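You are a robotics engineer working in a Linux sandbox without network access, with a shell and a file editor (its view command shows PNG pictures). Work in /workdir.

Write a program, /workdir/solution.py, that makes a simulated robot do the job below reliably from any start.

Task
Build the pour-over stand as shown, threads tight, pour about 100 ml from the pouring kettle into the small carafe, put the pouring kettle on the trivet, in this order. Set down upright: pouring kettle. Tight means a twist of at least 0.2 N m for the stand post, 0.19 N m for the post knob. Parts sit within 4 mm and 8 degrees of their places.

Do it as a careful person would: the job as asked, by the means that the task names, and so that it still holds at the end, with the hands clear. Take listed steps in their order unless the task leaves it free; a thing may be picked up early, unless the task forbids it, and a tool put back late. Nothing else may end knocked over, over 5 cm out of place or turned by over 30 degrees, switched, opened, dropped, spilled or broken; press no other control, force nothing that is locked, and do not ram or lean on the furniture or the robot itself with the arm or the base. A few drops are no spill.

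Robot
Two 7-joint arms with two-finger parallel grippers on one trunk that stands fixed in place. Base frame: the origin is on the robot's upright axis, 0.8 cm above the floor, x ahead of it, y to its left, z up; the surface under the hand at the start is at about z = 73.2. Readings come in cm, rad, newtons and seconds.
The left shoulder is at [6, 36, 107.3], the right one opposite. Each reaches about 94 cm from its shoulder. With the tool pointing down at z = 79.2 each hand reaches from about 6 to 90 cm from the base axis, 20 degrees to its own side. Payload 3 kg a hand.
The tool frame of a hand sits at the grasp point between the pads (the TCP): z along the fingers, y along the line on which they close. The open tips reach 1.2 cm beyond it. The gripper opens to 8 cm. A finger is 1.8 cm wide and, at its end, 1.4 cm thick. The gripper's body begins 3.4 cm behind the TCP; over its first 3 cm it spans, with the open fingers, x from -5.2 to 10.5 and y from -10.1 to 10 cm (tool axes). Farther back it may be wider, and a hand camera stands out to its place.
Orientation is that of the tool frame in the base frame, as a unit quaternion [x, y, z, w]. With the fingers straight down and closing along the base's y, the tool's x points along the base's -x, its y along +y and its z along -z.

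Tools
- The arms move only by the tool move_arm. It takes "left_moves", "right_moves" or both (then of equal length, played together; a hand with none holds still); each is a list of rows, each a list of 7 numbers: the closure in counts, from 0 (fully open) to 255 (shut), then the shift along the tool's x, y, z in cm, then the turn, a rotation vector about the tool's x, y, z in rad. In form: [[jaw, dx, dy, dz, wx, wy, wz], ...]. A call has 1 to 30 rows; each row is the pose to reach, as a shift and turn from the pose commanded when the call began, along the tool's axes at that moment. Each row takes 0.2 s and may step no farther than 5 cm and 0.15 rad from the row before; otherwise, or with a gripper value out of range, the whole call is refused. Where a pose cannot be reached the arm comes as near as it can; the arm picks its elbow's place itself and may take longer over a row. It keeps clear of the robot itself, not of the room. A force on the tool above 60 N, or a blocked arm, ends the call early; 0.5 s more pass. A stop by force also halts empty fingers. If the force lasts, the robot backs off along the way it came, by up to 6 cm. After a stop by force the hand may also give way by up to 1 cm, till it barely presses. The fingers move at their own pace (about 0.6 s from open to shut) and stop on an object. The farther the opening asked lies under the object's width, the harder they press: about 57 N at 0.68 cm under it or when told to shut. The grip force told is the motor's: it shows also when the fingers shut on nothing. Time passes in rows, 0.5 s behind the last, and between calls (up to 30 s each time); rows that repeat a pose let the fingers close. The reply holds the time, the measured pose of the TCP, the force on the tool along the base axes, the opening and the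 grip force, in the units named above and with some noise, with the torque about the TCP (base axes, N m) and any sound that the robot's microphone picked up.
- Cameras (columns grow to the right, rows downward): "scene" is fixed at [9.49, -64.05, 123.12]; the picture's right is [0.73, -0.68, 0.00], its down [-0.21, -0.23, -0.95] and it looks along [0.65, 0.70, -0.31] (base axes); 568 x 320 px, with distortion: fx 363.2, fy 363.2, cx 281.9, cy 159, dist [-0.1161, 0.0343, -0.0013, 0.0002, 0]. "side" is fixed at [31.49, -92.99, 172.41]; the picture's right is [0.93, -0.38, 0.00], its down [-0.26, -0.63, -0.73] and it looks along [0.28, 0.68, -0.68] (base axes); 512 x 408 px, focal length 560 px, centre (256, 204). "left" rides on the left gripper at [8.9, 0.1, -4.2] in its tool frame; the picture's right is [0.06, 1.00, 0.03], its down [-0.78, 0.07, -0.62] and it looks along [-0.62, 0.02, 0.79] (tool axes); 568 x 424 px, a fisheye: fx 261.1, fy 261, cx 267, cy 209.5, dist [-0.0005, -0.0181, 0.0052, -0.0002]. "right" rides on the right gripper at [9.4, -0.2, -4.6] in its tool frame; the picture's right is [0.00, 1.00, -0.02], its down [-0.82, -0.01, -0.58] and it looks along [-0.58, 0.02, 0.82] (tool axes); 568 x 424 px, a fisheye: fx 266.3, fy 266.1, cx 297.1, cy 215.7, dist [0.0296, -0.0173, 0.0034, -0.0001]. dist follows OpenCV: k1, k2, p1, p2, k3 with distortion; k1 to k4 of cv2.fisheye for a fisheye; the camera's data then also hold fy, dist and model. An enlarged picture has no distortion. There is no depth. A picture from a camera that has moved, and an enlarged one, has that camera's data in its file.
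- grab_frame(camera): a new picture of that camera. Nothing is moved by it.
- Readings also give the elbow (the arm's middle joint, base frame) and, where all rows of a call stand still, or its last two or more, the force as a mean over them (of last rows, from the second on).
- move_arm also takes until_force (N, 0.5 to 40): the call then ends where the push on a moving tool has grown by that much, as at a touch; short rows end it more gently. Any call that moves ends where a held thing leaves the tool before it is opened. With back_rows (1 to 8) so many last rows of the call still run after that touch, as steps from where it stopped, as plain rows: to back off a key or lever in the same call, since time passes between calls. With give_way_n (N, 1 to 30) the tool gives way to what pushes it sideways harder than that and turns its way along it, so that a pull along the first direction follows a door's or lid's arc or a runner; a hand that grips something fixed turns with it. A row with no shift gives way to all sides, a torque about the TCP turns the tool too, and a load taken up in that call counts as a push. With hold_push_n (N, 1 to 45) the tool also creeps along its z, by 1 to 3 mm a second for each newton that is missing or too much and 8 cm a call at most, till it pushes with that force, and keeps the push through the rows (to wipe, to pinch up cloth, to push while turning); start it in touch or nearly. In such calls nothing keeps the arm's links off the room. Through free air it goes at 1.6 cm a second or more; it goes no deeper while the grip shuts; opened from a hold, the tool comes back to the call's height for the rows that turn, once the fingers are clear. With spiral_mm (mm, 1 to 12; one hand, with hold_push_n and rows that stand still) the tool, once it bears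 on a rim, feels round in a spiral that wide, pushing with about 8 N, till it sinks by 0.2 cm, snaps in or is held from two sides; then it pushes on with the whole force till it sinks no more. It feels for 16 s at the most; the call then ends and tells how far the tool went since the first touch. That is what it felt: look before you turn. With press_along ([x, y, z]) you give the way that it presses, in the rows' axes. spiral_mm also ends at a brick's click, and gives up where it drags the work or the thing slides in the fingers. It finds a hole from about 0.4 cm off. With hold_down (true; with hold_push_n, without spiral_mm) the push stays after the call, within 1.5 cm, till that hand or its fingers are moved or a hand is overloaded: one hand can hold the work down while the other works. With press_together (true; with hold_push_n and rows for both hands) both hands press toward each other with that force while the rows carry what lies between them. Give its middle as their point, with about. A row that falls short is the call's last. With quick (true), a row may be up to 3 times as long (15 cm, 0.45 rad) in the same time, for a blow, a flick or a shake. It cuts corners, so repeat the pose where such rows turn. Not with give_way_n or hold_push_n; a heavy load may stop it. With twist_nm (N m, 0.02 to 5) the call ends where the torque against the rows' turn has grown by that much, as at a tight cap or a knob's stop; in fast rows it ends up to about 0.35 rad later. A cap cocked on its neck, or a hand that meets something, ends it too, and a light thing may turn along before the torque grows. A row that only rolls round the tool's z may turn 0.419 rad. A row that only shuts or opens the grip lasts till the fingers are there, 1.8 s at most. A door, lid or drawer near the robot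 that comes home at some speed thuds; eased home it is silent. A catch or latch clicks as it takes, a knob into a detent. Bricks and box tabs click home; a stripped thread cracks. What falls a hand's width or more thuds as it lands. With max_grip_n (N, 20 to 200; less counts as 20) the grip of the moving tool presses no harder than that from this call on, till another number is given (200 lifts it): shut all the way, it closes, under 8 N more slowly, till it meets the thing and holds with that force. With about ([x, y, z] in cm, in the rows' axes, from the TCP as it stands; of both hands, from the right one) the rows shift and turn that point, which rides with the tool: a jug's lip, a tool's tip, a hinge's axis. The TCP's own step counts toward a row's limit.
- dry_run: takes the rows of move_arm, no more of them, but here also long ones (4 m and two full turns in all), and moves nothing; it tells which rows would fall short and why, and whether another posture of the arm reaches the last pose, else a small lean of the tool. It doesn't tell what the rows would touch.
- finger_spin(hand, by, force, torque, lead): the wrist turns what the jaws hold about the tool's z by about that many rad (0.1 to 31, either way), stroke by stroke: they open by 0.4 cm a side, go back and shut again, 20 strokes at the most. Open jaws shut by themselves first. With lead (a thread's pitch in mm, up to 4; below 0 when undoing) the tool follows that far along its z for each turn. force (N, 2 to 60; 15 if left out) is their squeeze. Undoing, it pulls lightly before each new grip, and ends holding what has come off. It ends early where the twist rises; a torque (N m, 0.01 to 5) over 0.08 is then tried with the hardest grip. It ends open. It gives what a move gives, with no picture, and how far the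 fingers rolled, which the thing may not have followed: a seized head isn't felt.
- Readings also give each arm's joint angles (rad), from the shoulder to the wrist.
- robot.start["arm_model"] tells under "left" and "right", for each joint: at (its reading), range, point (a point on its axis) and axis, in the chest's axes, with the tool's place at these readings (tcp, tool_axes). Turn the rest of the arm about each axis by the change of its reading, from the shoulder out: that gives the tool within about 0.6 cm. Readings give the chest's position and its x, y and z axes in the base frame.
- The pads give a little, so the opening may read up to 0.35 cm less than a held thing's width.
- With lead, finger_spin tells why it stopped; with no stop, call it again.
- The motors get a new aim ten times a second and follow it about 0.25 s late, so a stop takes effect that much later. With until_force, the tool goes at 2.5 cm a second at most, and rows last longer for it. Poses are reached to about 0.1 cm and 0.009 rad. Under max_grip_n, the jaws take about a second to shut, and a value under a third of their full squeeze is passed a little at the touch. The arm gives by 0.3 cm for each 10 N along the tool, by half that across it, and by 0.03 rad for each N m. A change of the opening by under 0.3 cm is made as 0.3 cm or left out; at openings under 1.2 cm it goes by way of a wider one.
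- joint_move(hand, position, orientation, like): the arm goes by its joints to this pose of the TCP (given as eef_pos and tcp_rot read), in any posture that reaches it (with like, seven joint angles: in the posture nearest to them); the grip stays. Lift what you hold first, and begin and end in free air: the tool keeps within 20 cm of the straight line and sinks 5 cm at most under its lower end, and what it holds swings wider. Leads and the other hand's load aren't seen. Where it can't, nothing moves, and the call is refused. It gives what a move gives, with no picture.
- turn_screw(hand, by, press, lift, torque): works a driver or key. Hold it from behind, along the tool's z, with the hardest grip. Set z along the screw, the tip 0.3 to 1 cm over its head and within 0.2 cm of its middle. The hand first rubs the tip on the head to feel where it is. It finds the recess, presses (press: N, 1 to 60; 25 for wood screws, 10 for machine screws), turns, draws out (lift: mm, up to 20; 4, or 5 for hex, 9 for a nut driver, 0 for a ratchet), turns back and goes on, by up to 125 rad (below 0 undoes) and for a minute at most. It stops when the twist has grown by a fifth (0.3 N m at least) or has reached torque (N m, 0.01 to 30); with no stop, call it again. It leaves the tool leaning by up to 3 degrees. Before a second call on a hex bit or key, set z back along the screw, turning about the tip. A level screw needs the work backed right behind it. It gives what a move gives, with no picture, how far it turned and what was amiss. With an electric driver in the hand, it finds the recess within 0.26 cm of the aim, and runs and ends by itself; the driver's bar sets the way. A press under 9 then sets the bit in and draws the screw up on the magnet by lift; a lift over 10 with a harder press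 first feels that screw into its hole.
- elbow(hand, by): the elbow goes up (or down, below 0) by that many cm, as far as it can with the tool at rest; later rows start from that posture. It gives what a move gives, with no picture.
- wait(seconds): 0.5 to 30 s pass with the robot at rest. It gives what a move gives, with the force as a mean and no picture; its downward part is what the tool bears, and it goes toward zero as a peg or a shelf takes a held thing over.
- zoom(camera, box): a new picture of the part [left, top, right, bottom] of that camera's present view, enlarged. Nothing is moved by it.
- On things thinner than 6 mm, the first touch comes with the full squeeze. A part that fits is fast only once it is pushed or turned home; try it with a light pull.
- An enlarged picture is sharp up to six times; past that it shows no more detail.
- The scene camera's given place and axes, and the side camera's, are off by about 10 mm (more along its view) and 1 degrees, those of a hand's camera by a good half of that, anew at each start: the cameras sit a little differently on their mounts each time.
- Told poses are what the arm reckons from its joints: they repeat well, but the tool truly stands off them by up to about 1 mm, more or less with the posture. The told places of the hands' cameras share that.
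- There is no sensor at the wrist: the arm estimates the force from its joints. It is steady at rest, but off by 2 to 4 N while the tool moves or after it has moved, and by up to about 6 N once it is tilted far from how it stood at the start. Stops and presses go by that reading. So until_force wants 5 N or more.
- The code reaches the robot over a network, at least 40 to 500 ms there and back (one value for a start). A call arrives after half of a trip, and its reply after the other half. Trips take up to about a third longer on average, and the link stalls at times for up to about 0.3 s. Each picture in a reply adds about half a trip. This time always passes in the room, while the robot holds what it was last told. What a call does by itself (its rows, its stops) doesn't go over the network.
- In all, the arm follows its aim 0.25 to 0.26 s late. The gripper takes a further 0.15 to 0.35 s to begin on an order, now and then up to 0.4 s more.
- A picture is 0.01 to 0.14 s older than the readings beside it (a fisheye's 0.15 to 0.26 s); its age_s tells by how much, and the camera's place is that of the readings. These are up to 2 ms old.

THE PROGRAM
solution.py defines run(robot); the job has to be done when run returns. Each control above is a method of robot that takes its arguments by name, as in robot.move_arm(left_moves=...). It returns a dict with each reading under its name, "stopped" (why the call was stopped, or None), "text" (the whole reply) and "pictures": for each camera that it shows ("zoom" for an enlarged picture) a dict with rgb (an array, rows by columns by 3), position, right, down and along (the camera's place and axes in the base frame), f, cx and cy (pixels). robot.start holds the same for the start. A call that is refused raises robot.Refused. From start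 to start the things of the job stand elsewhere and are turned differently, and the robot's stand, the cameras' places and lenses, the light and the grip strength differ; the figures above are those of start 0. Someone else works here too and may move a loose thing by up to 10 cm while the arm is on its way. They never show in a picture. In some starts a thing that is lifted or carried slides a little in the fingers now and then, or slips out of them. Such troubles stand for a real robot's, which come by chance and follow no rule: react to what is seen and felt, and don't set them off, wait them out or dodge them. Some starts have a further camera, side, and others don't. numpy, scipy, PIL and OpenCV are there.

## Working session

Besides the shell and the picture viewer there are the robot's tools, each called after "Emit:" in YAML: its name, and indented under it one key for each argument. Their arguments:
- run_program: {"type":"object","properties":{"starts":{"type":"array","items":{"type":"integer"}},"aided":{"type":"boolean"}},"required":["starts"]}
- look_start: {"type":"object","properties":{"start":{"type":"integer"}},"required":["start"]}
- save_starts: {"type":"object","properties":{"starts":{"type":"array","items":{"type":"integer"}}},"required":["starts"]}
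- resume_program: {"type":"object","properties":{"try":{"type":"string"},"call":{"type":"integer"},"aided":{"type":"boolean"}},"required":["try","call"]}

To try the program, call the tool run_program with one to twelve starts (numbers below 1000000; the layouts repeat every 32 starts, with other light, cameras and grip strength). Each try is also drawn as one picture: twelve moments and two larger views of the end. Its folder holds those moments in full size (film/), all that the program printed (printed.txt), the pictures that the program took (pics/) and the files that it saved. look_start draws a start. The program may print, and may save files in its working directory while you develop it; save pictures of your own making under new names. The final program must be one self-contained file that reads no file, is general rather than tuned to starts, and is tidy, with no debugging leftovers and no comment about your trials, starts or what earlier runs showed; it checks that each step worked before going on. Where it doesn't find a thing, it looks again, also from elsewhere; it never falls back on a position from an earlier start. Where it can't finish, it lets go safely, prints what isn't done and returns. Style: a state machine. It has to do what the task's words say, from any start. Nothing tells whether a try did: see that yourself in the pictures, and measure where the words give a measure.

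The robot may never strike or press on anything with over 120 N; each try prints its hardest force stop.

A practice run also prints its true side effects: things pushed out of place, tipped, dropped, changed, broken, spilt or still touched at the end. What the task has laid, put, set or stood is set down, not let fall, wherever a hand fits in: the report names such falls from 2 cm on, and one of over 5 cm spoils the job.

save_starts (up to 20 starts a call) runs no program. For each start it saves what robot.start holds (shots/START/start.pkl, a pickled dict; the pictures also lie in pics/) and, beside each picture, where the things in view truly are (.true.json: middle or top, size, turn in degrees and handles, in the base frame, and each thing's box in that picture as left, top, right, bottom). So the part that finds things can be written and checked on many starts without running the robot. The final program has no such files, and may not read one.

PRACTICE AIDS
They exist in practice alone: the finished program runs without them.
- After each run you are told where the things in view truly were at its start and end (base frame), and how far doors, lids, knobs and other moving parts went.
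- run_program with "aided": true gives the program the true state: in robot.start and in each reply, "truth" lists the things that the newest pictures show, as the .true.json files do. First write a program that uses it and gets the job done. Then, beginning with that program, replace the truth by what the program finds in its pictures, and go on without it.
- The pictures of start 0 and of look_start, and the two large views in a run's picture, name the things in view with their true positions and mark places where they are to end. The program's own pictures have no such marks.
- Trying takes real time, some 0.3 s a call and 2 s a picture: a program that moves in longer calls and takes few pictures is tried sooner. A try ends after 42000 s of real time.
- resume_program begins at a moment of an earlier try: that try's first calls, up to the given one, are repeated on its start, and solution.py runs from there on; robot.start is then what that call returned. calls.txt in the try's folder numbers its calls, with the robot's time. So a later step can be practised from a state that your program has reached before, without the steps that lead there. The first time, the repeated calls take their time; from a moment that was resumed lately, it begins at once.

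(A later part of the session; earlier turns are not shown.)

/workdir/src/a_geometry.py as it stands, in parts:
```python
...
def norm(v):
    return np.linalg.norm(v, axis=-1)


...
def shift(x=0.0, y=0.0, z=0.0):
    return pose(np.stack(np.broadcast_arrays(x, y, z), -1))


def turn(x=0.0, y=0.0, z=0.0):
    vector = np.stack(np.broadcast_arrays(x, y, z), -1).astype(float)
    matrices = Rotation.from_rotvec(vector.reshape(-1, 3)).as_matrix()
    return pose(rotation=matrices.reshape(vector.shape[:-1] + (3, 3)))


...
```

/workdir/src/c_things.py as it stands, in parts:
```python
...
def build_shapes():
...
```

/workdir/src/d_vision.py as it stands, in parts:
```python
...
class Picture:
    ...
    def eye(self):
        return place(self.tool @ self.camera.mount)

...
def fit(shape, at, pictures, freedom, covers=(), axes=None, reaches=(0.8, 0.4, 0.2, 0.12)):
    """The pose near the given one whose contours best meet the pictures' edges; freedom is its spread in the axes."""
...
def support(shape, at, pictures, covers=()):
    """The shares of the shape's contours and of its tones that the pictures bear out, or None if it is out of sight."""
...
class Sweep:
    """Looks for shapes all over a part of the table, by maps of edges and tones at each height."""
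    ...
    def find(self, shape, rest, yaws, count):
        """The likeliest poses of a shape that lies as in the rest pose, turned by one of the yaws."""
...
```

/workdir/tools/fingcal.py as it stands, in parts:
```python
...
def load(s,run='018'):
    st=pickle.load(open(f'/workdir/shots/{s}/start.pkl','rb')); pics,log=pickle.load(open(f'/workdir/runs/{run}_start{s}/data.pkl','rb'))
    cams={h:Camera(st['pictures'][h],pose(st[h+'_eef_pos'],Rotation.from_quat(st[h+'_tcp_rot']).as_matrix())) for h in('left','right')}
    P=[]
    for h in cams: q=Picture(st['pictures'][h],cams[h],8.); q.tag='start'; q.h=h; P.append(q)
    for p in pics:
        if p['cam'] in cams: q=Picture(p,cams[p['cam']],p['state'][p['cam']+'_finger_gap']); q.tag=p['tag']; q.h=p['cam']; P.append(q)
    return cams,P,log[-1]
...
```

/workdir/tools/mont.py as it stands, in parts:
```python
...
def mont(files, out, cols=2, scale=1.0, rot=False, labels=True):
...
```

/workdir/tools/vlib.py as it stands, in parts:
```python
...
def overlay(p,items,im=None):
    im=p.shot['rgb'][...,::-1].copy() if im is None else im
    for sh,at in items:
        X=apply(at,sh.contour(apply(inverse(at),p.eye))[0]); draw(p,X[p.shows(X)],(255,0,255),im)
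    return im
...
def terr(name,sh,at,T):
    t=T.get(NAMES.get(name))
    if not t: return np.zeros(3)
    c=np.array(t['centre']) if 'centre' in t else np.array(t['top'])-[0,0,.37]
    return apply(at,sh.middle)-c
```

```bash
cd /workdir && cat src/d_vision.py src/e_kinematics.py
```

```text
from c_things import *


# ---------------------------------------------------------------- pictures

OPPONENT = np.array([[1 / 3, 1 / 3, 1 / 3], [1, -1, 0], [0.5, 0.5, -1]], np.float32)


def camera_pose(shot):
    return frame(shot["position"], shot["along"], shot["right"])


def through_lens(shot, points):
    """Pixels of points given in the camera's frame."""
    flat = points[..., :2] / np.maximum(points[..., 2:], 1e-3)
    if shot.get("model") == "fisheye":
        radius = norm(points[..., :2]) + 1e-9
        angle = np.arctan2(radius, points[..., 2])
        flat = points[..., :2] * (angle * np.polyval([*shot["dist"][::-1], 1], angle ** 2) / radius)[..., None]
    return flat * [shot["f"], shot.get("fy", shot["f"])] + [shot["cx"], shot["cy"]]


def read(image, pixels):
    flat = np.resize(pixels.astype(np.float32), (pixels.size // 2048 + 1, 1024, 2))
    values = cv2.remap(image, np.clip(flat, -9, 9000), None, cv2.INTER_LINEAR, borderMode=cv2.BORDER_REPLICATE)
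    return values.reshape(-1, image.shape[2])[:pixels.size // 2].reshape(pixels.shape[:-1] + image.shape[2:])


def ramp(value, zero, one):
    return np.clip((value - zero) / (one - zero), 0, 1)


class Camera:
    """A hand's camera: where it is said to sit on the tool, where it does sit, and how it sees the table."""

    def __init__(self, shot, tool):
        self.shot, self.table_colour = shot, None
        self.told = self.mount = inverse(tool) @ camera_pose(shot)

    def box(self, tool, points):
        """The square part of the view that holds the points, or None if they are out of view."""
        pixels = through_lens(self.shot, apply(inverse(tool @ self.mount), points))
        size = self.shot["rgb"].shape[1::-1]
        low, high = np.clip(pixels.min(0), 0, size), np.clip(pixels.max(0), 0, size)
        return [int(v) for v in (*low, *high)] if min(high - low) > 8 else None


class Picture:
    def __init__(self, shot, camera, gap):
        self.shot, self.camera, self.gap, self.made = shot, camera, gap, {}
        self.tool = camera_pose(shot) @ inverse(camera.told)

    @property
    def eye(self):
        return place(self.tool @ self.camera.mount)

    def project(self, points):
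        return through_lens(self.shot, apply(inverse(self.tool @ self.camera.mount), points))

    def pixel(self, points):
        """The size of a pixel at these points."""
        local = apply(inverse(self.tool @ self.camera.mount), points)
        far = norm(local) if self.shot.get("model") else np.maximum(local[..., 2], 0.6 * norm(local))
        return np.median(far) / self.shot["f"]

    def holds(self, points):
        pixels = self.project(points)
        return np.all((pixels > 2) & (pixels < np.array(self.shot["rgb"].shape[1::-1]) - 3), -1)

    def shows(self, points):
        """Which points lie in the picture and not behind the hand's own body or fingers."""
        eye = place(self.camera.mount)
        ray = apply(inverse(self.tool), points) - eye
        seen = self.holds(points) & (unit(ray) @ self.camera.mount[:3, 2] > 0.52)
        for x in (1.05, 0, -1.05):
            share = (x - eye[0]) / np.minimum(ray[..., 0], -1e-6)
            out, z = abs(eye[1] + ray[..., 1] * share) - self.gap / 2, eye[2] + ray[..., 2] * share
            finger = (out > ramp(z, -0.8, -1.0) - 0.12) & (out < 1.4 + 1.1 * ramp(z, -0.4, -2.1))
            seen &= (share > 1) | (z > 1.3) | ((z > -3.0) & ~finger)
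        return seen

    def colours(self, blur):
        """Lightness, redness and yellowness on a log scale, blurred by about that many pixels."""
        key = "colours", round(2 * np.log2(max(blur, 0.7)))
        if key not in self.made:
            logs = np.log(self.shot["rgb"].astype(np.float32) + 20) @ OPPONENT.T
            self.made[key] = cv2.GaussianBlur(logs, (0, 0), 2 ** (key[1] / 2))
        return self.made[key]

    def edge_field(self, width):
        """The way that edges run, as a vector of the doubled angle, spread over about that many pixels."""
        key = "edges", round(2 * np.log2(max(width, 1)))
        if key not in self.made:
            width = 2 ** (key[1] / 2)
            dy, dx = np.gradient(self.colours(width / 4), axis=(0, 1))
            tensor = np.stack([(dx * dx - dy * dy).sum(-1), (2 * dx * dy).sum(-1), (dx * dx + dy * dy).sum(-1)], -1)
            tensor = cv2.GaussianBlur(tensor / np.sqrt(tensor[..., 2:] + 1e-6), (0, 0), width / 1.6)
            self.made[key] = tensor[..., :2] / (tensor[..., 2:] + 0.04 / width)
        return self.made[key]

    def edginess(self, points, tangents, slack):
        """From -1 to 1, how much the picture has edges along the tangents within the slack (cm) of the points."""
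        pixels = self.project(points)
        run = unit(self.project(points + 0.1 * tangents) - pixels)
        field = read(self.edge_field(slack / self.pixel(points)), pixels)
        return field[..., 0] * (run[..., 1] ** 2 - run[..., 0] ** 2) - 2 * field[..., 1] * run[..., 0] * run[..., 1]

    def match(self, points, tangents, reach):
        """For contour points: the way across, how far that way the best edge lies, and how clear it is."""
        across = unit(np.cross(points - self.eye, tangents))
        along = unit(np.cross(across, points - self.eye))
        pixel = self.pixel(points)
        reach = max(reach, 2.5 * pixel)
        step = reach / 7
        offsets = np.arange(-9, 10) * step
        blur = max(0.7, 0.5 * step / pixel)
        strips = points + along * np.array([-2, 0, 2])[:, None, None, None] * blur * pixel + across * offsets[:, None, None]
        colours = read(self.colours(blur), self.project(strips))
        jump = norm(np.gradient(colours.mean(0), axis=0)) * 2.5 * blur * pixel / step
        drift = norm(colours[2] - colours[0]) * 0.6
        clarity = jump ** 2 / (jump ** 2 + 6 * drift ** 2 + 0.035 ** 2)
        peak = (jump[1:-1] > jump[:-2]) & (jump[1:-1] >= jump[2:])
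        merit = (clarity * np.sqrt(jump) * np.exp(-(offsets[:, None] / reach) ** 2))[1:-1] * peak
        best, each = merit.argmax(0) + 1, np.arange(len(points))
        before, top, after = (jump[best + k, each] for k in (-1, 0, 1))
        offset = offsets[best] + step * np.clip(0.5 * (after - before) / (2 * top - before - after + 1e-9), -0.5, 0.5)
        return across, offset, clarity[best, each] * peak.any(0)

    def tones(self, points):
        """From 0 to 1, how much the colour at each point is of each tone."""
        light, red, yellow = np.moveaxis(read(self.colours(0.12 / self.pixel(points)), self.project(points)), -1, 0)
        table = self.camera.table_colour
        light, pale = light - table[0], ramp(yellow / table[2], 0.8, 0.55)
        return np.stack([0 * light, ramp(light, 0.0, -0.25) * pale, ramp(light, -0.25, 0.1) * pale,
                         ramp(light, -0.05, -0.3) * ramp(red - table[1], -0.05, 0.05) * ramp(yellow / table[2], 0.25, 0.45),
                         ramp(light, -0.7, -0.4) * (1 - pale), ramp(red, 0.02, -0.1),
                         ramp(yellow / table[2], 0.97, 0.85) * ramp(light, -0.6, -0.35) * ramp(light, 0.35, 0.2)], -1)


# ---------------------------------------------------------------- fitting shapes to pictures

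def in_sight(picture, points, covers):
    seen = picture.shows(points)
    for shape, at in covers:
        back = inverse(at)
        seen[seen] = ~shape.hides(apply(back, points[seen] + 0.7 * unit(picture.eye - points[seen])), apply(back, picture.eye))
    return seen


def sight_edges(picture, shape, at, reach, covers):
    """The shape's contour points in sight, with the way across, the offset and clarity of their edges, and weights."""
    points, tangents, weight = shape.contour(apply(inverse(at), picture.eye))
    points, tangents = apply(at, points), tangents @ at[:3, :3].T
    weight = weight * norm(np.cross(unit(points - picture.eye), tangents))
    seen = in_sight(picture, points, covers)
    if seen.sum() < 8:
        return None
    return points[seen], *picture.match(points[seen], tangents[seen], reach), weight[seen]


def levers(points, across, axes):
    """How a small shift and turn in the given frame moves the points across their edges."""
    points, across = apply(inverse(axes), points), across @ axes[:3, :3]
    return np.concatenate([across, np.cross(points, across)], -1)


def nudge(change):
    return pose(change[:3]) @ turn(*change[3:])


def robust_solve(rows, spread_of, so_far):
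    """The change that best explains the (levers, offsets, weights, tolerance) rows, within the given spreads."""
    lever, offset, weight, tolerance = (np.concatenate(v) for v in zip(*rows))
    stiffness, change = 1 / np.maximum(spread_of, 1e-5) ** 2, np.zeros(len(so_far))
    for widen in (2, 1.5, 1, 1, 1):
        trust = weight / (1 + ((offset - lever @ change) / (widen * tolerance)) ** 2) ** 2
        change = np.linalg.solve(lever.T @ (lever * trust[:, None]) + np.diag(stiffness),
                                 lever.T @ (trust * offset) - stiffness * so_far)
    return change


def fit(shape, at, pictures, freedom, covers=(), axes=None, reaches=(0.8, 0.4, 0.2, 0.12)):
    """The pose near the given one whose contours best meet the pictures' edges; freedom is its spread in the axes."""
    axes, moved = pose(apply(at, shape.middle)) if axes is None else axes, np.zeros(6)
    relative = inverse(axes) @ at
    for reach in reaches:
        rows = []
        for picture in pictures:
            if edges := sight_edges(picture, shape, axes @ relative, reach, covers):
                points, across, offset, clarity, weight = edges
                pixel = picture.pixel(points)
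                rows.append((levers(points, across, axes), offset, weight * clarity / (0.1 + pixel) ** 2,
                             np.full(len(points), max(0.5 * reach, pixel))))
        if rows:
            change = robust_solve(rows, np.array(freedom), moved)
            axes, moved = axes @ nudge(change), moved + change
    return axes @ relative


def support(shape, at, pictures, covers=()):
    """The shares of the shape's contours and of its tones that the pictures bear out, or None if it is out of sight."""
    met, whole, toned = 0, 0, []
    for picture in pictures:
        if edges := sight_edges(picture, shape, at, 0.2, covers):
            points, _, offset, clarity, weight = edges
            met += weight @ (ramp(clarity, 0.15, 0.65) * ramp(abs(offset) - picture.pixel(points), 0.14, 0.04))
            whole += weight.sum()
            points, tones = shape.patches(apply(inverse(at), picture.eye))
            points = apply(at, points)
            seen = in_sight(picture, points, covers)
            if seen.any():
                toned.extend(picture.tones(points[seen])[np.arange(seen.sum()), tones[seen]])
    return (met / whole, np.mean(toned or 1)) if whole else None


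def calibrate(finger_pictures, shape=None, at=None, pictures=()):
    """Sets the cameras' mounts by the look of their own fingers and of one thing, and gives that thing's pose."""
    cameras = list(dict.fromkeys(picture.camera for picture in finger_pictures))
    spreads = np.concatenate([[1, 1, 1, 0.02, 0.02, 0.02] * len(cameras), [3, 3, 3, 0, 0, 0.2]])

    def row(picture, points, across, offset, weight, tolerance, of_thing=0):
        lever, first = np.zeros((len(points), len(spreads))), 6 * cameras.index(picture.camera)
        lever[:, first:first + 6], lever[:, -6:] = -levers(points, across, picture.tool), of_thing
        return lever, offset, weight, np.full(len(points), tolerance)

    for reach in (0.2, 0.15, 0.1, 0.07, 0.07):
        rows = []
        for picture in finger_pictures:
            points, tangents, _ = finger_wire(picture.gap).edges
            points, tangents = apply(picture.tool, points), tangents @ picture.tool[:3, :3].T
            across, offset, clarity = picture.match(points, tangents, reach)
            rows.append(row(picture, points, across, offset, clarity * picture.holds(points) / 0.03 ** 2, 0.5 * reach))
        for picture in pictures:
            if edges := sight_edges(picture, shape, at, 4 * reach, ()):
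                points, across, offset, clarity, weight = edges
                rows.append(row(picture, points, across, offset, weight * clarity / 0.3 ** 2, 2 * reach,
                                levers(points, across, at)))
        change = robust_solve(rows, spreads, 0 * spreads).reshape(-1, 6)
        for camera, its_change in zip(cameras, change):
            camera.mount = nudge(its_change) @ camera.mount
        at = at if shape is None else at @ nudge(change[-1])
    return at


def rough_mount(finger_pictures):
    """Shifts a camera's mount till its fingers lie about where its pictures show them."""
    shifts = np.mgrid[-1.5:1.6:0.25, -1.2:1.3:0.12, -1.5:1.6:0.12].reshape(3, -1).T
    score = 0
    for picture in finger_pictures:
        points, tangents, _ = (v[::3] for v in finger_wire(picture.gap).edges)
        held = picture.holds(apply(picture.tool, points))
        score += picture.edginess(apply(picture.tool, points[held] - shifts[:, None]),
                                  tangents[held] @ picture.tool[:3, :3].T, 0.14).sum(1)
    camera = finger_pictures[0].camera
    camera.mount = pose(shifts[np.argmax(score)]) @ camera.mount


class Sweep:
    """Looks for shapes all over a part of the table, by maps of edges and tones at each height."""

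    def __init__(self, pictures, low, high, floor, step=0.4, slack=0.5):
        self.pictures, self.step, self.slack, self.levels = pictures, step, slack, {}
        self.grid = np.moveaxis(np.mgrid[low[0]:high[0]:step, low[1]:high[1]:step, floor:floor + 1:2][..., 0], 0, -1)

    def level(self, height):
        if height not in self.levels:
            points, total, count = self.grid + UP * height, np.zeros(self.grid.shape[:2] + (9,)), 0.3
            for picture in self.pictures:
                seen = picture.shows(points)
                if seen.any():
                    ways = [picture.edginess(points[seen], heading(k * np.pi / 4), self.slack) for k in range(4)]
                    total[seen] += np.c_[(ways[0] - ways[2]) / 2, (ways[1] - ways[3]) / 2, picture.tones(points[seen])]
                    count += seen[..., None]
            self.levels[height] = np.moveaxis(total / count, -1, 0).astype(np.float32)
        return self.levels[height]

    def _gather(self, points, channels, weights):
        total = np.zeros(self.grid.shape[:2], np.float32)
        for point, channel, weight in zip(points, channels, weights):
            i, j = np.round(point[:2] / self.step).astype(int)
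            source = self.level(round(point[2]))[channel, max(i, 0):i if i < 0 else None, max(j, 0):j if j < 0 else None]
            total[max(-i, 0):-i if i > 0 else None, max(-j, 0):-j if j > 0 else None] += np.float32(weight) * source
        return total

    def find(self, shape, rest, yaws, count):
        """The likeliest poses of a shape that lies as in the rest pose, turned by one of the yaws."""
        above = apply(inverse(rest), UP * 300)
        points, tangents, weight = shape.contour(above)
        some = np.searchsorted(np.cumsum(weight), (np.arange(70) + 0.5) / 70 * weight.sum())
        spots, tones = shape.patches(above)
        few = slice(None, None, len(spots) // 30 + 1)
        scores = []
        for at in turn(z=yaws) @ rest:
            run = tangents[some] @ at[:3, :3].T
            score = self._gather(np.tile(apply(at, points[some]), (2, 1)), np.repeat([0, 1], 70),
                                 np.r_[run[:, 0] ** 2 - run[:, 1] ** 2, 2 * run[:, 0] * run[:, 1]] / 70)
            if len(spots):
                score *= 0.3 + self._gather(apply(at, spots[few]), tones[few] + 2, np.ones(30)) / len(spots[few])
            scores.append(score)
        scores = np.array(scores)
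        best = np.argpartition(-scores, 2000, None)[:2000]
        found = []
        for k, i, j in zip(*np.unravel_index(best[np.argsort(-scores.flat[best])], scores.shape)):
            if len(found) < count and all(norm(self.grid[i, j] - p) > 2 or abs(wrap(yaws[k] - y)) > 0.6 for p, y in found):
                found.append((self.grid[i, j], yaws[k]))
        return [pose(p) @ turn(z=y) @ rest for p, y in found]
from a_geometry import *


# ---------------------------------------------------------------- kinematics

STRETCHED = 0.48


class Chain:
    """One arm's joints, from the robot's arm model. Works on many postures at once."""

    def __init__(self, start, side):
        model = start["arm_model"][side]
        chest = pose(start["chest position"], np.transpose(start["chest axes"]))
        self.home = np.array(model["at"])
        self.low, self.high = np.transpose(model["range"])
        self.points = apply(chest, model["point"])
        self.axes = unit(model["axis"]) @ chest[:3, :3].T
        self.tool = chest @ frame(model["tcp"], model["tool_axes"][2], model["tool_axes"][0])
        self.cross = np.array([np.cross(np.eye(3), axis) for axis in self.axes])

    def forward(self, q):
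        """The tool's pose, and a point on each joint's axis with that axis."""
        rotation, offset = np.tile(np.eye(3), (len(q), 1, 1)), np.zeros((len(q), 3))
        points, axes = np.empty((2, len(q), 7, 3))
        for j, cross in enumerate(self.cross):
            angle = (q[:, j] - self.home[j])[:, None, None]
            points[:, j], axes[:, j] = rotation @ self.points[j] + offset, rotation @ self.axes[j]
            rotation = rotation @ (np.eye(3) + np.sin(angle) * cross + (1 - np.cos(angle)) * (cross @ cross))
            offset = points[:, j] - rotation @ self.points[j]
        return pose(offset, rotation) @ self.tool, points, axes

    def step(self, q, goals, damping=1e-4, drift=None):
        """The least joint motion toward the goals (as the robot's own solver takes it), and the error before it."""
        tools, points, axes = self.forward(q)
        error = np.concatenate([(place(goals) - place(tools)) / 100, rotvec(goals @ inverse(tools))], -1)[..., None]
        across = np.concatenate([np.cross(axes, place(tools)[:, None] - points) / 100, axes], -1)
        jacobian = np.swapaxes(across, 1, 2)
        drift = np.zeros(q.shape + (1,)) if drift is None else drift[..., None]
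        change = across @ np.linalg.solve(jacobian @ across + damping * np.eye(6), error - jacobian @ drift) + drift
        return change[..., 0], norm(error[:, :3, 0]) * 100 + norm(error[:, 3:, 0]) * 10

    def slack(self, q):
        """How far each posture is from a joint's end or from a stretched arm."""
        return np.minimum(np.minimum(q - self.low, self.high - q).min(-1), q[..., 3] - STRETCHED)

    def solve(self, goals, seeds, rounds=40):
        """Postures for the goals that keep off the joints' ends, and which of them arrive."""
        q = np.array(np.broadcast_to(seeds, (len(goals), 7)))
        low, high = self.low + 0.02, self.high - 0.02
        low[3] = STRETCHED
        for i in range(rounds):
            drift = np.maximum(self.low + 0.6 - q, 0) - np.maximum(q - self.high + 0.6, 0)
            drift[:, 2] -= 0.15 * np.sin(q[:, 2]) * np.sin(q[:, 1]) ** 2
            settling = i >= rounds - 8
            change, miss = self.step(q, goals, 1e-4 if settling else 2e-3, None if settling else 0.5 * drift)
            q = np.clip(q + change * np.minimum(1, 0.5 / (norm(change)[:, None] + 1e-9)), low, high)
        return q, miss < 0.05
```

```bash
cd /workdir && cat tools/fingcal.py tools/vlib.py tools/vis1.py tools/tags.py tools/mont.py solution.py src/x_explore.py src/x_head.py; ls runs; ls runs/018_start0
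```

```text
import sys,pickle,glob,time; sys.path.insert(0,'/workdir/src'); sys.path.insert(0,'/workdir/tools')
from d_vision import *
from mont import mont
def load(s,run='018'):
    st=pickle.load(open(f'/workdir/shots/{s}/start.pkl','rb')); pics,log=pickle.load(open(f'/workdir/runs/{run}_start{s}/data.pkl','rb'))
    cams={h:Camera(st['pictures'][h],pose(st[h+'_eef_pos'],Rotation.from_quat(st[h+'_tcp_rot']).as_matrix())) for h in('left','right')}
    P=[]
    for h in cams: q=Picture(st['pictures'][h],cams[h],8.); q.tag='start'; q.h=h; P.append(q)
    for p in pics:
        if p['cam'] in cams: q=Picture(p,cams[p['cam']],p['state'][p['cam']+'_finger_gap']); q.tag=p['tag']; q.h=p['cam']; P.append(q)
    return cams,P,log[-1]
def draw(p,pts,col=(0,0,255),im=None):
    im=p.shot['rgb'][...,::-1].copy() if im is None else im
    for u in p.project(pts):
        if np.all(abs(u)<2000): cv2.circle(im,tuple(int(round(v*8)) for v in u),5,col,-1,cv2.LINE_AA,3)
    return im
E=np.array([[(.875,.77,-.45),(.875,.77,.85)],[(.875,1.25,-.45),(.875,1.25,.8)],[(.875,.2,1.0),(.875,1.1,1.0)],[(-.875,.1,-.6),(-.875,.6,-.6)],
 [(1.0,1.45,-.75),(1.0,2.25,-2.1)],[(1.0,2.33,-2.35),(1.0,2.33,-3.15)],[(-1.0,.78,-.75),(-1.0,1.25,-1.6)]])
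def marks(E,gap,body=(2.6,-3.45),n=8):
    s=(np.arange(n)+.5)/n; P=[];T=[];I=[]
    for sg in(1,-1):
        for i,(a,b) in enumerate((E+[0,gap/2,0])*[1,sg,1]):
            P.append(a+(b-a)*s[:,None]); T.append(np.tile(unit(b-a),(n,1))); I+= [(i,sg)]*n
    y=np.linspace(-4.5,4.5,24); P.append(np.c_[y*0+body[0],y,y*0+body[1]]); T.append(np.tile([0,1.,0],(24,1))); I+=[(len(E),1)]*24
    return np.concatenate(P),np.concatenate(T),np.array(I)
def inside(p,X):
    u=p.project(X); return np.all((u>3)&(u<564),-1)
def cal(cam,F,E,body=(2.6,-3.45)):
    g=np.stack(np.meshgrid(np.arange(-1.5,1.6,.25),np.arange(-1.2,1.21,.12),np.arange(-1.4,1.41,.12),indexing='ij'),-1).reshape(-1,3)
    cam.mount=cam.told; sc=0
    for p in F:
        P,T,_=marks(E,p.gap,body,3); k=inside(p,apply(p.tool,P))
        sc=sc+p.edginess(apply(p.tool,P[k]-g[:,None]),T[k]@p.tool[:3,:3].T,.14).sum(1)
    cam.mount=pose(g[sc.argmax()])@cam.told
    for reach in(.2,.15,.1,.07,.05):
        J=[];r=[];w=[];obs=[]
        for p in F:
            P,T,I=marks(E,p.gap,body); k=inside(p,apply(p.tool,P)); P,T,I=P[k],T[k],I[k]
            a,o,c=p.match(apply(p.tool,P),T@p.tool[:3,:3].T,reach); a=a@p.tool[:3,:3]
            J.append(np.c_[a,np.cross(P,a)]); r.append(o); w.append(c); obs.append((apply(inverse(cam.mount),P+a*o[:,None]),I,c,p.gap,p.shot['f']))
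        J,r,w=map(np.concatenate,(J,r,w)); x=np.zeros(6)
        for it in range(5):
            W=w/(1+((r-J@x)/(reach*.25))**2)**2; x=np.linalg.solve(J.T@(J*W[:,None])+np.diag([1e-2]*3+[10]*3),J.T@(W*r))
        cam.mount=inverse(pose(x[:3])@turn(*x[3:]))@cam.mount
    return obs,np.median(abs(r)),np.mean(w*(abs(r)<.03))
if __name__=='__main__':
    out=[]
    for s in range(12):
        cams,P,T=load(s)
        for h,cam in cams.items():
            F=[p for p in P if p.tag=='fing' and p.h==h]; t=time.time(); _,m,f=cal(cam,F,E); D=inverse(cam.told)@cam.mount
            print(s,h,np.round(place(cam.mount)-place(cam.told),2),np.round(np.degrees(rotvec(D)),2),round(m,3),round(f,2),round(time.time()-t,1))
            if s==8: out+=[draw(p,apply(p.tool,marks(E,p.gap)[0])) for p in F]
    mont(out,'/workdir/tmp/a.png',3)
import sys,pickle,glob,time; sys.path.insert(0,'/workdir/src'); sys.path.insert(0,'/workdir/tools')
from d_vision import *
from mont import mont
from fingcal import load
def draw(p,pts,col=(0,0,255),im=None):
    im=p.shot['rgb'][...,::-1].copy() if im is None else im
    for u in p.project(pts):
        if np.all(abs(u)<2000): cv2.circle(im,tuple(int(round(v*8)) for v in u),3,col,-1,cv2.LINE_AA,3)
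    return im
def overlay(p,items,im=None):
    im=p.shot['rgb'][...,::-1].copy() if im is None else im
    for sh,at in items:
        X=apply(at,sh.contour(apply(inverse(at),p.eye))[0]); draw(p,X[p.shows(X)],(255,0,255),im)
    return im
NAMES={'cork pad':'cork pad','carafe':'small carafe','brass arm':'brass arm','dripper':'cone dripper','post':'stand post','knob':'post knob','kettle':'pouring kettle','trivet':'trivet','base':'stand base'}
def terr(name,sh,at,T):
    t=T.get(NAMES.get(name))
    if not t: return np.zeros(3)
    c=np.array(t['centre']) if 'centre' in t else np.array(t['top'])-[0,0,.37]
    return apply(at,sh.middle)-c
from vlib import *
t=time.time(); S=build_shapes(); print('shapes',time.time()-t,{n:(len(s.edge),len(s.surface),len(s.hull)) for n,s in S.items() if hasattr(s,'edge')})
R={}; ims=[]
for s in range(12):
    cams,P,T=load(s); t=time.time()
    for h,c in cams.items():
        rough_mount([p for p in P if p.tag=='fing' and p.h==h])
    F=[p for p in P if p.tag=='fing']; calibrate(F)
    for p in P[:2]:
        g=np.mgrid[62:90,-30:12,74:75].reshape(3,-1).T*1.; col=read(p.colours(1),p.project(g[p.shows(g)])); p.camera.table_colour=np.median(col[col[:,2]>np.median(col[:,2])],0)
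    sw=Sweep(P[:2],(45,-50),(100,45),74,.8,1.2); c=sw.find(S['base'],np.eye(4),np.arange(48)*np.pi/24,4)
    c=[fit(S['base'],a,P[:2],(2,2,1,0,0,.2),reaches=(1.5,.8,.4)) for a in c]; sp=[support(S['base'],a,P[:2]) for a in c]; b=c[np.argmax([a*b for a,b in sp])]
    V=[p for p in P if p.tag=='survey']; t1=time.time()-t
    b=calibrate(F,S['base'],b,V); z=b[2,3]; sp2=[support(S['base'],b@turn(z=a),V) for a in(0,np.pi)]
    sw=Sweep(P[:2]+V,(30,-80),(130,95),z,.8,1.0)
    o={}
    for n in('room','leaflet'):
        c=[fit(S[n],a,P[:2]+V,(3,3,0,0,0,.1),reaches=(2,1,.5,.3)) for a in sw.find(S[n],np.eye(4),np.radians(np.arange(-30,31,2.)),3)]; q=[(support(S[n],a,P[:2]+V) or [0])[0] for a in c]; o[n]=c[np.argmax(q)]; o[n+'q']=np.round(q,2)
    L=inverse(o['room'])@o['leaflet']; B=inverse(o['room'])@b
    print(s,'dz %.2f'%(z-T['cork pad']['foot_top_z'][0]),np.round(sp,2)[:,0],np.round(sp2,2).tolist(),o['roomq'],o['leafletq'],'room',np.round(place(o['room'])[:2],1),round(np.degrees(yaw_of(o['room']))),'L',np.round(place(L)[:2],1),round(np.degrees(yaw_of(L))),'B',np.round(place(B)[:2],1),round(np.degrees(yaw_of(B))),'%.1f %.1f'%(t1,time.time()-t))
    R[s]=({h:(c.mount,c.table_colour) for h,c in cams.items()},b,o); ims.append(overlay(P[0],[(S['base'],b),(S['room'],o['room']),(S['leaflet'],o['leaflet'])]))
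pickle.dump(R,open('/workdir/data/vis1.pkl','wb')); mont(ims,'/workdir/tmp/a.png',4,.85)
import pickle,sys,cv2,numpy as np,re
sys.path.insert(0,'/workdir/tools'); from mont import mont
pics,log=pickle.load(open(sys.argv[1]+'/data.pkl','rb'))
def im(p):
    i=p['rgb'][...,::-1].copy(); cv2.putText(i,p['tag'],(5,30),0,1,(0,255,255),2); return i
mont([im(p) for p in pics if re.match(sys.argv[2],p['tag'])],'tmp/a.png',int(sys.argv[3]),float(sys.argv[4]))
import sys, cv2, numpy as np
def mont(files, out, cols=2, scale=1.0, rot=False, labels=True):
    ims=[cv2.imread(f) if isinstance(f,str) else f for f in files]
    if rot: ims=[i[::-1,::-1].copy() for i in ims]
    if scale!=1: ims=[cv2.resize(i,None,fx=scale,fy=scale,interpolation=cv2.INTER_CUBIC if scale>1 else cv2.INTER_AREA) for i in ims]
    h=max(i.shape[0] for i in ims); w=max(i.shape[1] for i in ims)
    rows=(len(ims)+cols-1)//cols
    M=np.zeros((rows*h,cols*w,3),np.uint8)
    for k,i in enumerate(ims):
        r,c=divmod(k,cols); M[r*h:r*h+i.shape[0],c*w:c*w+i.shape[1]]=i
        if labels and isinstance(files[k],str):
            cv2.putText(M,'/'.join(files[k].split('/')[-3:]).replace('/pics',''),(c*w+3,r*h+12),0,0.4,(0,255,255),1)
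    cv2.imwrite(out,M)
if __name__=='__main__':
    import argparse
    p=argparse.ArgumentParser(); p.add_argument('out'); p.add_argument('files',nargs='+'); p.add_argument('-c',type=int,default=2); p.add_argument('-s',type=float,default=1); p.add_argument('-r',action='store_true')
    a=p.parse_args(); mont(a.files,a.out,a.c,a.s,a.r)
import sys; sys.path.insert(0,'/workdir/src')
from x_head import *
def run(robot):
    x=X(robot); x.setup(robot.start); T={t['name']:t for t in robot.start['truth']}
    try:
        for h in('left','right'):
            for y in(-5.3,5.3): x.zoom_at(h,apply(x.meas(h),[0.9,y,-1.2]),3.2,'fing')
            x.grip(h,2); x.still(h,2)
            x.zoom_at(h,apply(x.meas(h),[0.9,0,-1.4]),3.7,'fing')
            x.grip(h,8)
        z=T['cork pad']['foot_top_z'][0]; yb=(T['cone dripper']['centre'][1]+T['cork pad']['centre'][1])/4+T['pouring kettle']['centre'][1]/2+3
        def V(x0,y0,az=0,tilt=6,side=0,h=42): return shift(x0,y0,z+h)@turn(x=np.radians(side))@turn(z=np.radians(az))@turn(y=np.radians(tilt))@down([0,0,0])
        for h,s in(('left',1),('right',-1)):
            o='right' if h=='left' else 'left'
            x.go(o,down([42,-s*58,124]))
            x.go(h,V(70,yb+s*26,side=-s*3)); x.zoom_at(h,[72,yb+s*20,z+3],28,'survey')
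            x.go(h,V(62,yb+s*6,side=s*5,tilt=0)); x.zoom_at(h,[72,yb+s*20,z+3],27,'survey'); x.zoom_at(h,[72,yb-s*15,z+3],27,'survey')
            b=np.array(T['trivet'].get('top') or T['trivet']['centre']); sh=np.array([6,36*s,b[2]]); d=b-sh
            if norm(d)<76:
                for az in (0,-120,120): 
                    if az==120: x.go(h,down(b+UP*24))
                    x.go(h,down(b+UP*24,180+az)); x.zoom_at(h,b,8,'trivet')
                x.go(h,down(b+UP*45)); x.zoom_at(h,b,8,'trivet')
            x.go(h,down([55,s*36,124]))
    finally: x.log.append(T); x.save()
# dev-only minimal helpers for exploration
from a_geometry import *
import pickle
class X:
    def __init__(s, robot):
        s.r=robot; s.last=robot.start; s.pics=[]; s.log=[]
        s.cmd={h:s.meas(h) for h in ('left','right')}
        s.jaw={h:(0 if robot.start[h+'_grasp_force']<3 else 255) for h in ('left','right')}
    def meas(s,h):
        return pose(s.last[h+'_eef_pos'],Rotation.from_quat(s.last[h+'_tcp_rot']).as_matrix())
    def note(s,r):
        s.last=r; s.log.append({k:v for k,v in r.items() if k!='pictures'}); return r
    def say(s,h,tag=''):
        r=s.last
        std=('left','right','chest','time_s','text','pictures','stopped','truth')
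        print(tag,'t',r['time_s'],r[h+'_eef_pos'],'F',r.get(h+'_mean force',r[h+'_force']),'M',r[h+'_torque'],'gap',r[h+'_finger_gap'],r[h+'_grasp_force'],r['stopped'] or '',{k:v for k,v in r.items() if not k.startswith(std)} or '')
    def go(s,h,T,step=4.0,astep=0.14,**kw):
        d,a=apart(s.cmd[h],T); n=int(max(1,np.ceil(d/step),np.ceil(a/astep)))
        P=[blend(s.cmd[h],T,(i+1)/n) for i in range(n)]
        while P:
            c,P=P[:20],P[20:]
            rel=inverse(s.cmd[h])@np.array(c)
            rows=[[int(s.jaw[h])]+[float(v) for v in np.r_[place(t),rotvec(t)]] for t in rel]
            r=s.note(s.r.move_arm(**{h+'_moves':rows},**kw)); s.cmd[h]=c[-1]
            if r['stopped']: s.cmd[h]=s.meas(h); break
        e=apart(s.meas(h),T)
        if not r['stopped'] and (e[0]>0.3 or e[1]>0.03): print('off',h,e, r['text'].split('\n')[-1]); s.cmd[h]=s.meas(h)
        return r
    def grip(s,h,gap,**kw):
        s.jaw[h]=int(np.clip(round(255*(1-gap/8)),0,255))
        return s.note(s.r.move_arm(**{h+'_moves':[[s.jaw[h],0,0,0,0,0,0]]},**kw))
    def still(s,h,n=3,**kw):
        r=s.note(s.r.move_arm(**{h+'_moves':[[s.jaw[h],0,0,0,0,0,0]]*n},**kw))
        if kw: s.cmd[h]=s.meas(h)
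        return r
    def keep(s,p,cam,tag,r):
        p=dict(p); p['cam']=cam; p['tag']=tag; p['state']={k:v for k,v in s.last.items() if k not in('pictures','text','arm_model')}; p['truth']=r.get('truth'); s.pics.append(p); return p
    def grab(s,cam,tag=''):
        r=s.r.grab_frame(camera=cam); return s.keep(r['pictures'][cam],cam,tag,r)
    def zoom(s,cam,box,tag=''):
        r=s.r.zoom(camera=cam,box=[int(b) for b in box]); return s.keep(r['pictures']['zoom'],cam,tag,r)
    def setup(s,start):
        s.lens=start['pictures']; s.mount={}
        for h in ('left','right'):
            s.mount[h]=inverse(pose(start[h+'_eef_pos'],Rotation.from_quat(start[h+'_tcp_rot']).as_matrix()))@campose(s.lens[h])
    def zoom_at(s,cam,P,radius,tag=''):
        C=s.meas(cam)@s.mount[cam] if cam in s.mount else campose(s.lens[cam])
        p=s.lens[cam]; pc=apply(inverse(C),np.array(P,float)); uv=lens(p,pc); w=p['f']*radius/norm(pc)
        H,W=p['rgb'].shape[:2]
        return s.zoom(cam,[max(0,uv[0]-w),max(0,uv[1]-w),min(W,uv[0]+w),min(H,uv[1]+w)],tag)
    def view(s,h,P,dist,az,el,roll=0.):
        """camera looks at P, from azimuth az (direction of looking), elevation el"""
        d=heading(np.radians(az))*np.cos(np.radians(el))-UP*np.sin(np.radians(el))
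        C=frame(np.array(P)-d*dist,d,heading(np.radians(az)+np.pi/2))@turn(z=np.radians(roll))
        return C@inverse(s.mount[h])
    def save(s): pickle.dump((s.pics,s.log),open('data.pkl','wb'))
def campose(p):
    R=np.stack([p['right'],p['down'],p['along']],1); u,_,v=np.linalg.svd(R); return pose(p['position'],u@v)
def lens(p,pc):
    x,y,z=np.moveaxis(pc,-1,0); m=p.get('model')
    if m=='fisheye':
        r=np.hypot(x,y)+1e-9; t=np.arctan2(r,z); k=p['dist']; t2=t*t
        g=t*(1+t2*(k[0]+t2*(k[1]+t2*(k[2]+t2*k[3]))))/r; a,b=x*g,y*g
    else:
        a,b=x/z,y/z
        if m=='radial':
            k1,k2,p1,p2,k3=p['dist']; r2=a*a+b*b; g=1+r2*(k1+r2*(k2+r2*k3))
            a,b=a*g+2*p1*a*b+p2*(r2+2*a*a), b*g+p1*(r2+2*b*b)+2*p2*a*b
    return np.stack([p['f']*a+p['cx'],p.get('fy',p['f'])*b+p['cy']],-1)
from x_explore import *
H=lambda d:heading(np.radians(float(d)))
def down(p,cam=180): return frame(p,-UP,H(cam))
class E(X):
    def __init__(s,robot,start,h='left'):
        super().__init__(robot); s.setup(pickle.load(open(f'/workdir/shots/{start}/start.pkl','rb'))); s.h=h; s.T={}
    def truth(s,cam='scene'):
        s.T.update({t['name']:t for t in s.grab(cam)['truth'] if 'centre' in t}); return s.T
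    def obs(s,p,r=5,*names,cam=None):
        q=s.zoom_at(cam or ('right' if s.h=='left' else 'left'),p,r); s.T.update({t['name']:t for t in q['truth'] if 'centre' in t})
        if names: print('   ',[(n,s.T[n]['centre'],s.T[n]['yaw'],s.T[n]['tilt'],s.T[n]['foot_top_z']) for n in names if n in s.T])
    def ok(s):
        if any('stops so far' in k or 'out of reach' in k for k in s.last): s.say(s.h,'ABORT'); raise SystemError(s.last['text'][-300:])
    def to(s,T,**k): s.go(s.h,T,**k); s.ok()
    def pick(s,G,gap=8,back=6,up=10,**k):
        h=s.h; s.grip(h,gap); s.to(shift(z=up)@G@shift(z=-back)); s.to(G@shift(z=-back),step=1.5); s.to(G,step=1); s.still(h); s.say(h,'at'); s.grip(h,0,**k); s.say(h,'grip'); s.to(shift(z=3)@G,step=1); s.still(h); s.say(h,'lifted')
    def dry(s,*Ts):
        C=inverse(s.cmd[s.h]); t=s.r.dry_run(**{s.h+'_moves':[[0]+list(np.r_[place(C@q),rotvec(C@q)]) for q in Ts]})['text']; print('dry',t); return t.startswith('every')
    def jm(s,T,start=10):
        from e_kinematics import Chain
        c=Chain(pickle.load(open(f'/workdir/shots/{start}/start.pkl','rb')),s.h); q0=np.array(s.last[s.h+'_joint angles'])
        q,ok=c.solve(np.tile(T,(60,1,1)),np.random.default_rng(0).uniform(c.low,c.high,(60,7))*[.4,.5,.5,1,1,1,1])
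        sc=np.minimum(c.slack(q),0.5)*10-norm(q-q0)*0.3+0.05*c.forward(q)[1][:,3,2]-100*~ok; q=q[np.argmax(sc)]; t=s.last['time_s']
        s.note(s.r.joint_move(hand=s.h,position=list(place(T)),orientation=list(Rotation.from_matrix(T[:3,:3]).as_quat()),like=list(q))); s.cmd[s.h]=T
        print('jm',np.round(q0,2),np.round(q,2),s.last[s.h+'_joint angles'],s.last['time_s']-t,np.round(apart(T,s.meas(s.h)),3))
001_start0
003_start0
004_start0
005_start0
006_start10
007_start10
008_start10
009_start10
010_start10
011_start10
012_start10
013_start10
014_start10
015_start10
016_start10
017_start0
017_start1
017_start2
017_start3
018_start0
018_start1
018_start10
018_start11
018_start2
018_start3
018_start4
018_start5
018_start6
018_start7
018_start8
018_start9
calls.txt
data.pkl
film
film.png
pics
printed.txt
solution.py
```

View /workdir/start0/pics/000_side.png

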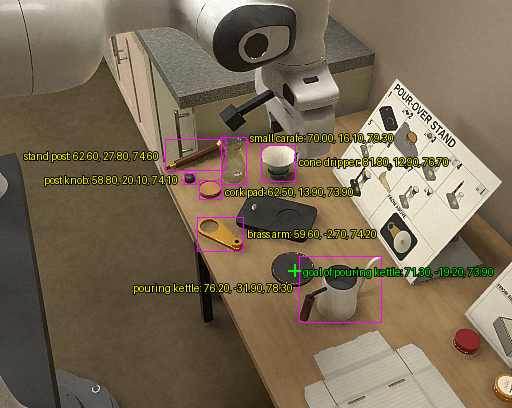

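```bash
cd /workdir && cat > tools/vis2.py <<'EOF'
from vlib import *
S=build_shapes(); R=pickle.load(open('/workdir/data/vis1.pkl','rb'))
LY=shift(z=1.9)@turn(y=np.radians(93))
def setup(s):
    cams,P,T=load(s); m,b,o=R[s]
    for h in cams: cams[h].mount,cams[h].table_colour=m[h]
    return cams,P,T,b,o
if __name__=='__main__':
  ims=[]
  for s in map(int,sys.argv[1:]):
    cams,P,T,b,o=setup(s); V=[p for p in P if p.tag=='survey']; z=b[2,3]; t=time.time()
    sw=Sweep(V,(42,b[1,3]-45),(102,b[1,3]+45),z)
    found={'base':b}
    print('start',s)
    for n in('kettle','trivet','dripper','post','brass arm','cork pad','carafe','knob'):
        t=time.time(); sh=S[n]; yaws=np.arange(60)*np.pi/30 if n in('kettle','post','brass arm') else np.zeros(1)
        rest=shift(-9)@LY if n=='post' else np.eye(4)
        cov=[(S[k],a) for k,a in found.items()]
        c=sw.find(sh,rest,yaws,5); t1=time.time()-t
        c=[fit(sh,a,V,(2,2,.3,0,0,.2 if len(yaws)>1 else 0),cov) for a in c]; q=[support(sh,a,V,cov) or (0,0) for a in c]
        e=[norm(terr(n,sh,a,T)[:2]) for a in c]
        k=np.argmax([a*b for a,b in q]); found[n]=c[k]
        print('  %-9s'%n,np.round(terr(n,sh,c[k],T),2),' '.join('%s%.2f/%.2f'%('*' if ee<1.5 else ' ',*qq) for ee,qq in zip(e,q)),'%.1f %.1f'%(t1,time.time()-t))
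    ims+=[overlay(p,[(S[k],a) for k,a in found.items()]) for p in V]
  mont(ims[:6],'/workdir/tmp/a.png',3,1)
EOF
cd tools && python vis2.py 0 1 2 3
```

```text
start 0
  kettle    [-0.1  -0.07  0.05] *0.90/0.65 *0.65/0.60 *0.68/0.68 *0.62/0.56 *0.63/0.52 1.4 2.1
  trivet    [ 0.07 -0.03  0.02] *0.94/0.87  0.90/0.00  0.00/0.00  0.79/1.00  0.83/0.00 0.0 0.2
  dripper   [ 0.02 -0.08  0.05] *0.82/0.75  0.40/0.19  0.25/0.62  0.26/0.63  0.33/0.42 0.0 0.6
  post      [-0.06 -0.19  0.08] *0.84/0.86 *0.55/0.83  0.53/0.91 *0.53/0.79  0.49/0.83 0.4 0.7
  brass arm [ 0.06 -0.11  0.02] *0.96/0.99  0.51/0.99  0.47/0.99 *0.56/0.98  0.51/0.99 0.3 0.8
  cork pad  [ 0.08 -0.13 -0.18]  0.66/0.94 *0.93/0.90  0.68/0.94  0.44/0.96  0.32/0.99 0.0 0.5
  carafe    [  4.34 -47.71  -0.23] *0.72/0.32  0.56/0.68  0.26/0.08  0.25/0.43  0.25/0.00 0.2 0.8
  knob      [ 0.11 -0.12 -0.03] *0.96/0.73  0.31/0.99  0.55/0.84  0.37/0.93  0.34/0.91 0.0 0.3
start 1
  kettle    [-0.16 -0.05 -0.07] *0.91/0.59 *0.63/0.51 *0.61/0.50 *0.65/0.47 *0.69/0.57 1.4 2.1
  trivet    [-0.01 -0.14 -0.09] *0.93/0.97  0.94/0.00  0.00/0.00  0.64/1.00  0.87/0.00 0.0 0.2
  dripper   [-0.03 -0.03 -0.12] *0.86/0.73  0.29/0.08  0.23/0.65 *0.37/0.50  0.32/0.60 0.0 0.6
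  post      [-0.04 -0.13 -0.13] *0.84/0.84 *0.66/0.90 *0.59/0.86  0.62/0.92  0.60/0.87 0.4 0.8
  brass arm [-0.02 -0.09 -0.01] *0.92/0.89 *0.54/0.91 *0.76/0.86  0.50/0.91  0.45/0.89 0.3 0.9
  cork pad  [ 0.01 -0.18 -0.09]  0.72/0.81 *0.94/0.64  0.31/0.67  0.34/0.95  0.56/0.87 0.0 0.5
  carafe    [  4.68 -57.89  -0.44]  0.54/0.93 *0.77/0.18  0.25/0.30  0.23/0.35  0.25/0.48 0.2 0.8
  knob      [-0.01 -0.12 -0.14] *0.99/0.81  0.36/0.99  0.46/0.97  0.39/0.94  0.55/0.91 0.0 0.3
start 2
  kettle    [-0.09 -0.11 -0.04] *0.88/0.77 *0.65/0.69 *0.61/0.60 *0.58/0.54 *0.62/0.54 1.4 2.1
  trivet    [ 9.3  10.82 -0.24] *0.94/0.91  0.99/1.00  0.63/1.00  0.96/1.00  0.89/1.00 0.0 0.2
  dripper   [ 0.14 -0.15 -0.22] *0.83/0.60  0.30/0.61  0.43/0.20  0.29/0.68  0.34/0.37 0.0 0.7
  post      [ 0.05  0.03 -0.35] *0.89/0.48  0.50/0.74 *0.61/0.49 *0.57/0.35  0.46/0.15 0.4 0.8
  brass arm [ 0.03 -0.13 -0.3 ] *0.94/0.82 *0.57/0.79 *0.57/0.79  0.48/0.80  0.39/0.85 0.3 0.8
  cork pad  [ 0.16 -0.06 -0.38]  0.65/0.68 *0.91/0.76  0.65/0.67  0.58/0.24  0.57/0.73 0.0 0.5
  carafe    [ 0.11 -0.13 -0.39] *0.75/0.65  0.47/0.78  0.24/0.59  0.23/0.30  0.32/0.65 0.2 0.8
  knob      [ 0.01 -0.06 -0.4 ] *0.92/0.89  0.34/1.00  0.47/0.98  0.32/1.00  0.22/1.00 0.0 0.3
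start 3
  kettle    [ 0.12  0.17 -0.25] *0.88/0.76 *0.66/0.54 *0.57/0.47 *0.57/0.49 *0.57/0.40 1.4 2.1
  trivet    [ 0.15  0.01 -0.28] *1.00/0.97  0.82/1.00  0.64/0.08  0.69/1.00  0.85/1.00 0.0 0.2
  dripper   [-0.02  0.05 -0.01] *0.86/0.60  0.29/0.67  0.44/0.22  0.27/0.68  0.27/0.65 0.0 0.6
  post      [ 0.09  0.11 -0.31] *0.89/0.84 *0.72/0.85 *0.61/0.80  0.62/0.90  0.55/0.88 0.4 0.8
  brass arm [-0.    0.13 -0.21] *0.96/0.65  0.43/0.79  0.39/0.81 *0.60/0.61  0.36/0.91 0.3 0.9
  cork pad  [ 0.15  0.04 -0.26] *0.89/0.83  0.64/0.56  0.31/0.85  0.59/0.08  0.30/0.59 0.0 0.5
  carafe    [ 0.15  0.15 -0.13]  0.47/0.95 *0.68/0.86  0.22/0.35  0.19/0.55  0.11/0.11 0.2 0.8
  knob      [ 0.07  0.12 -0.3 ] *0.91/0.84  0.53/1.00  0.25/0.98  0.39/1.00  0.28/0.99 0.0 0.3
```

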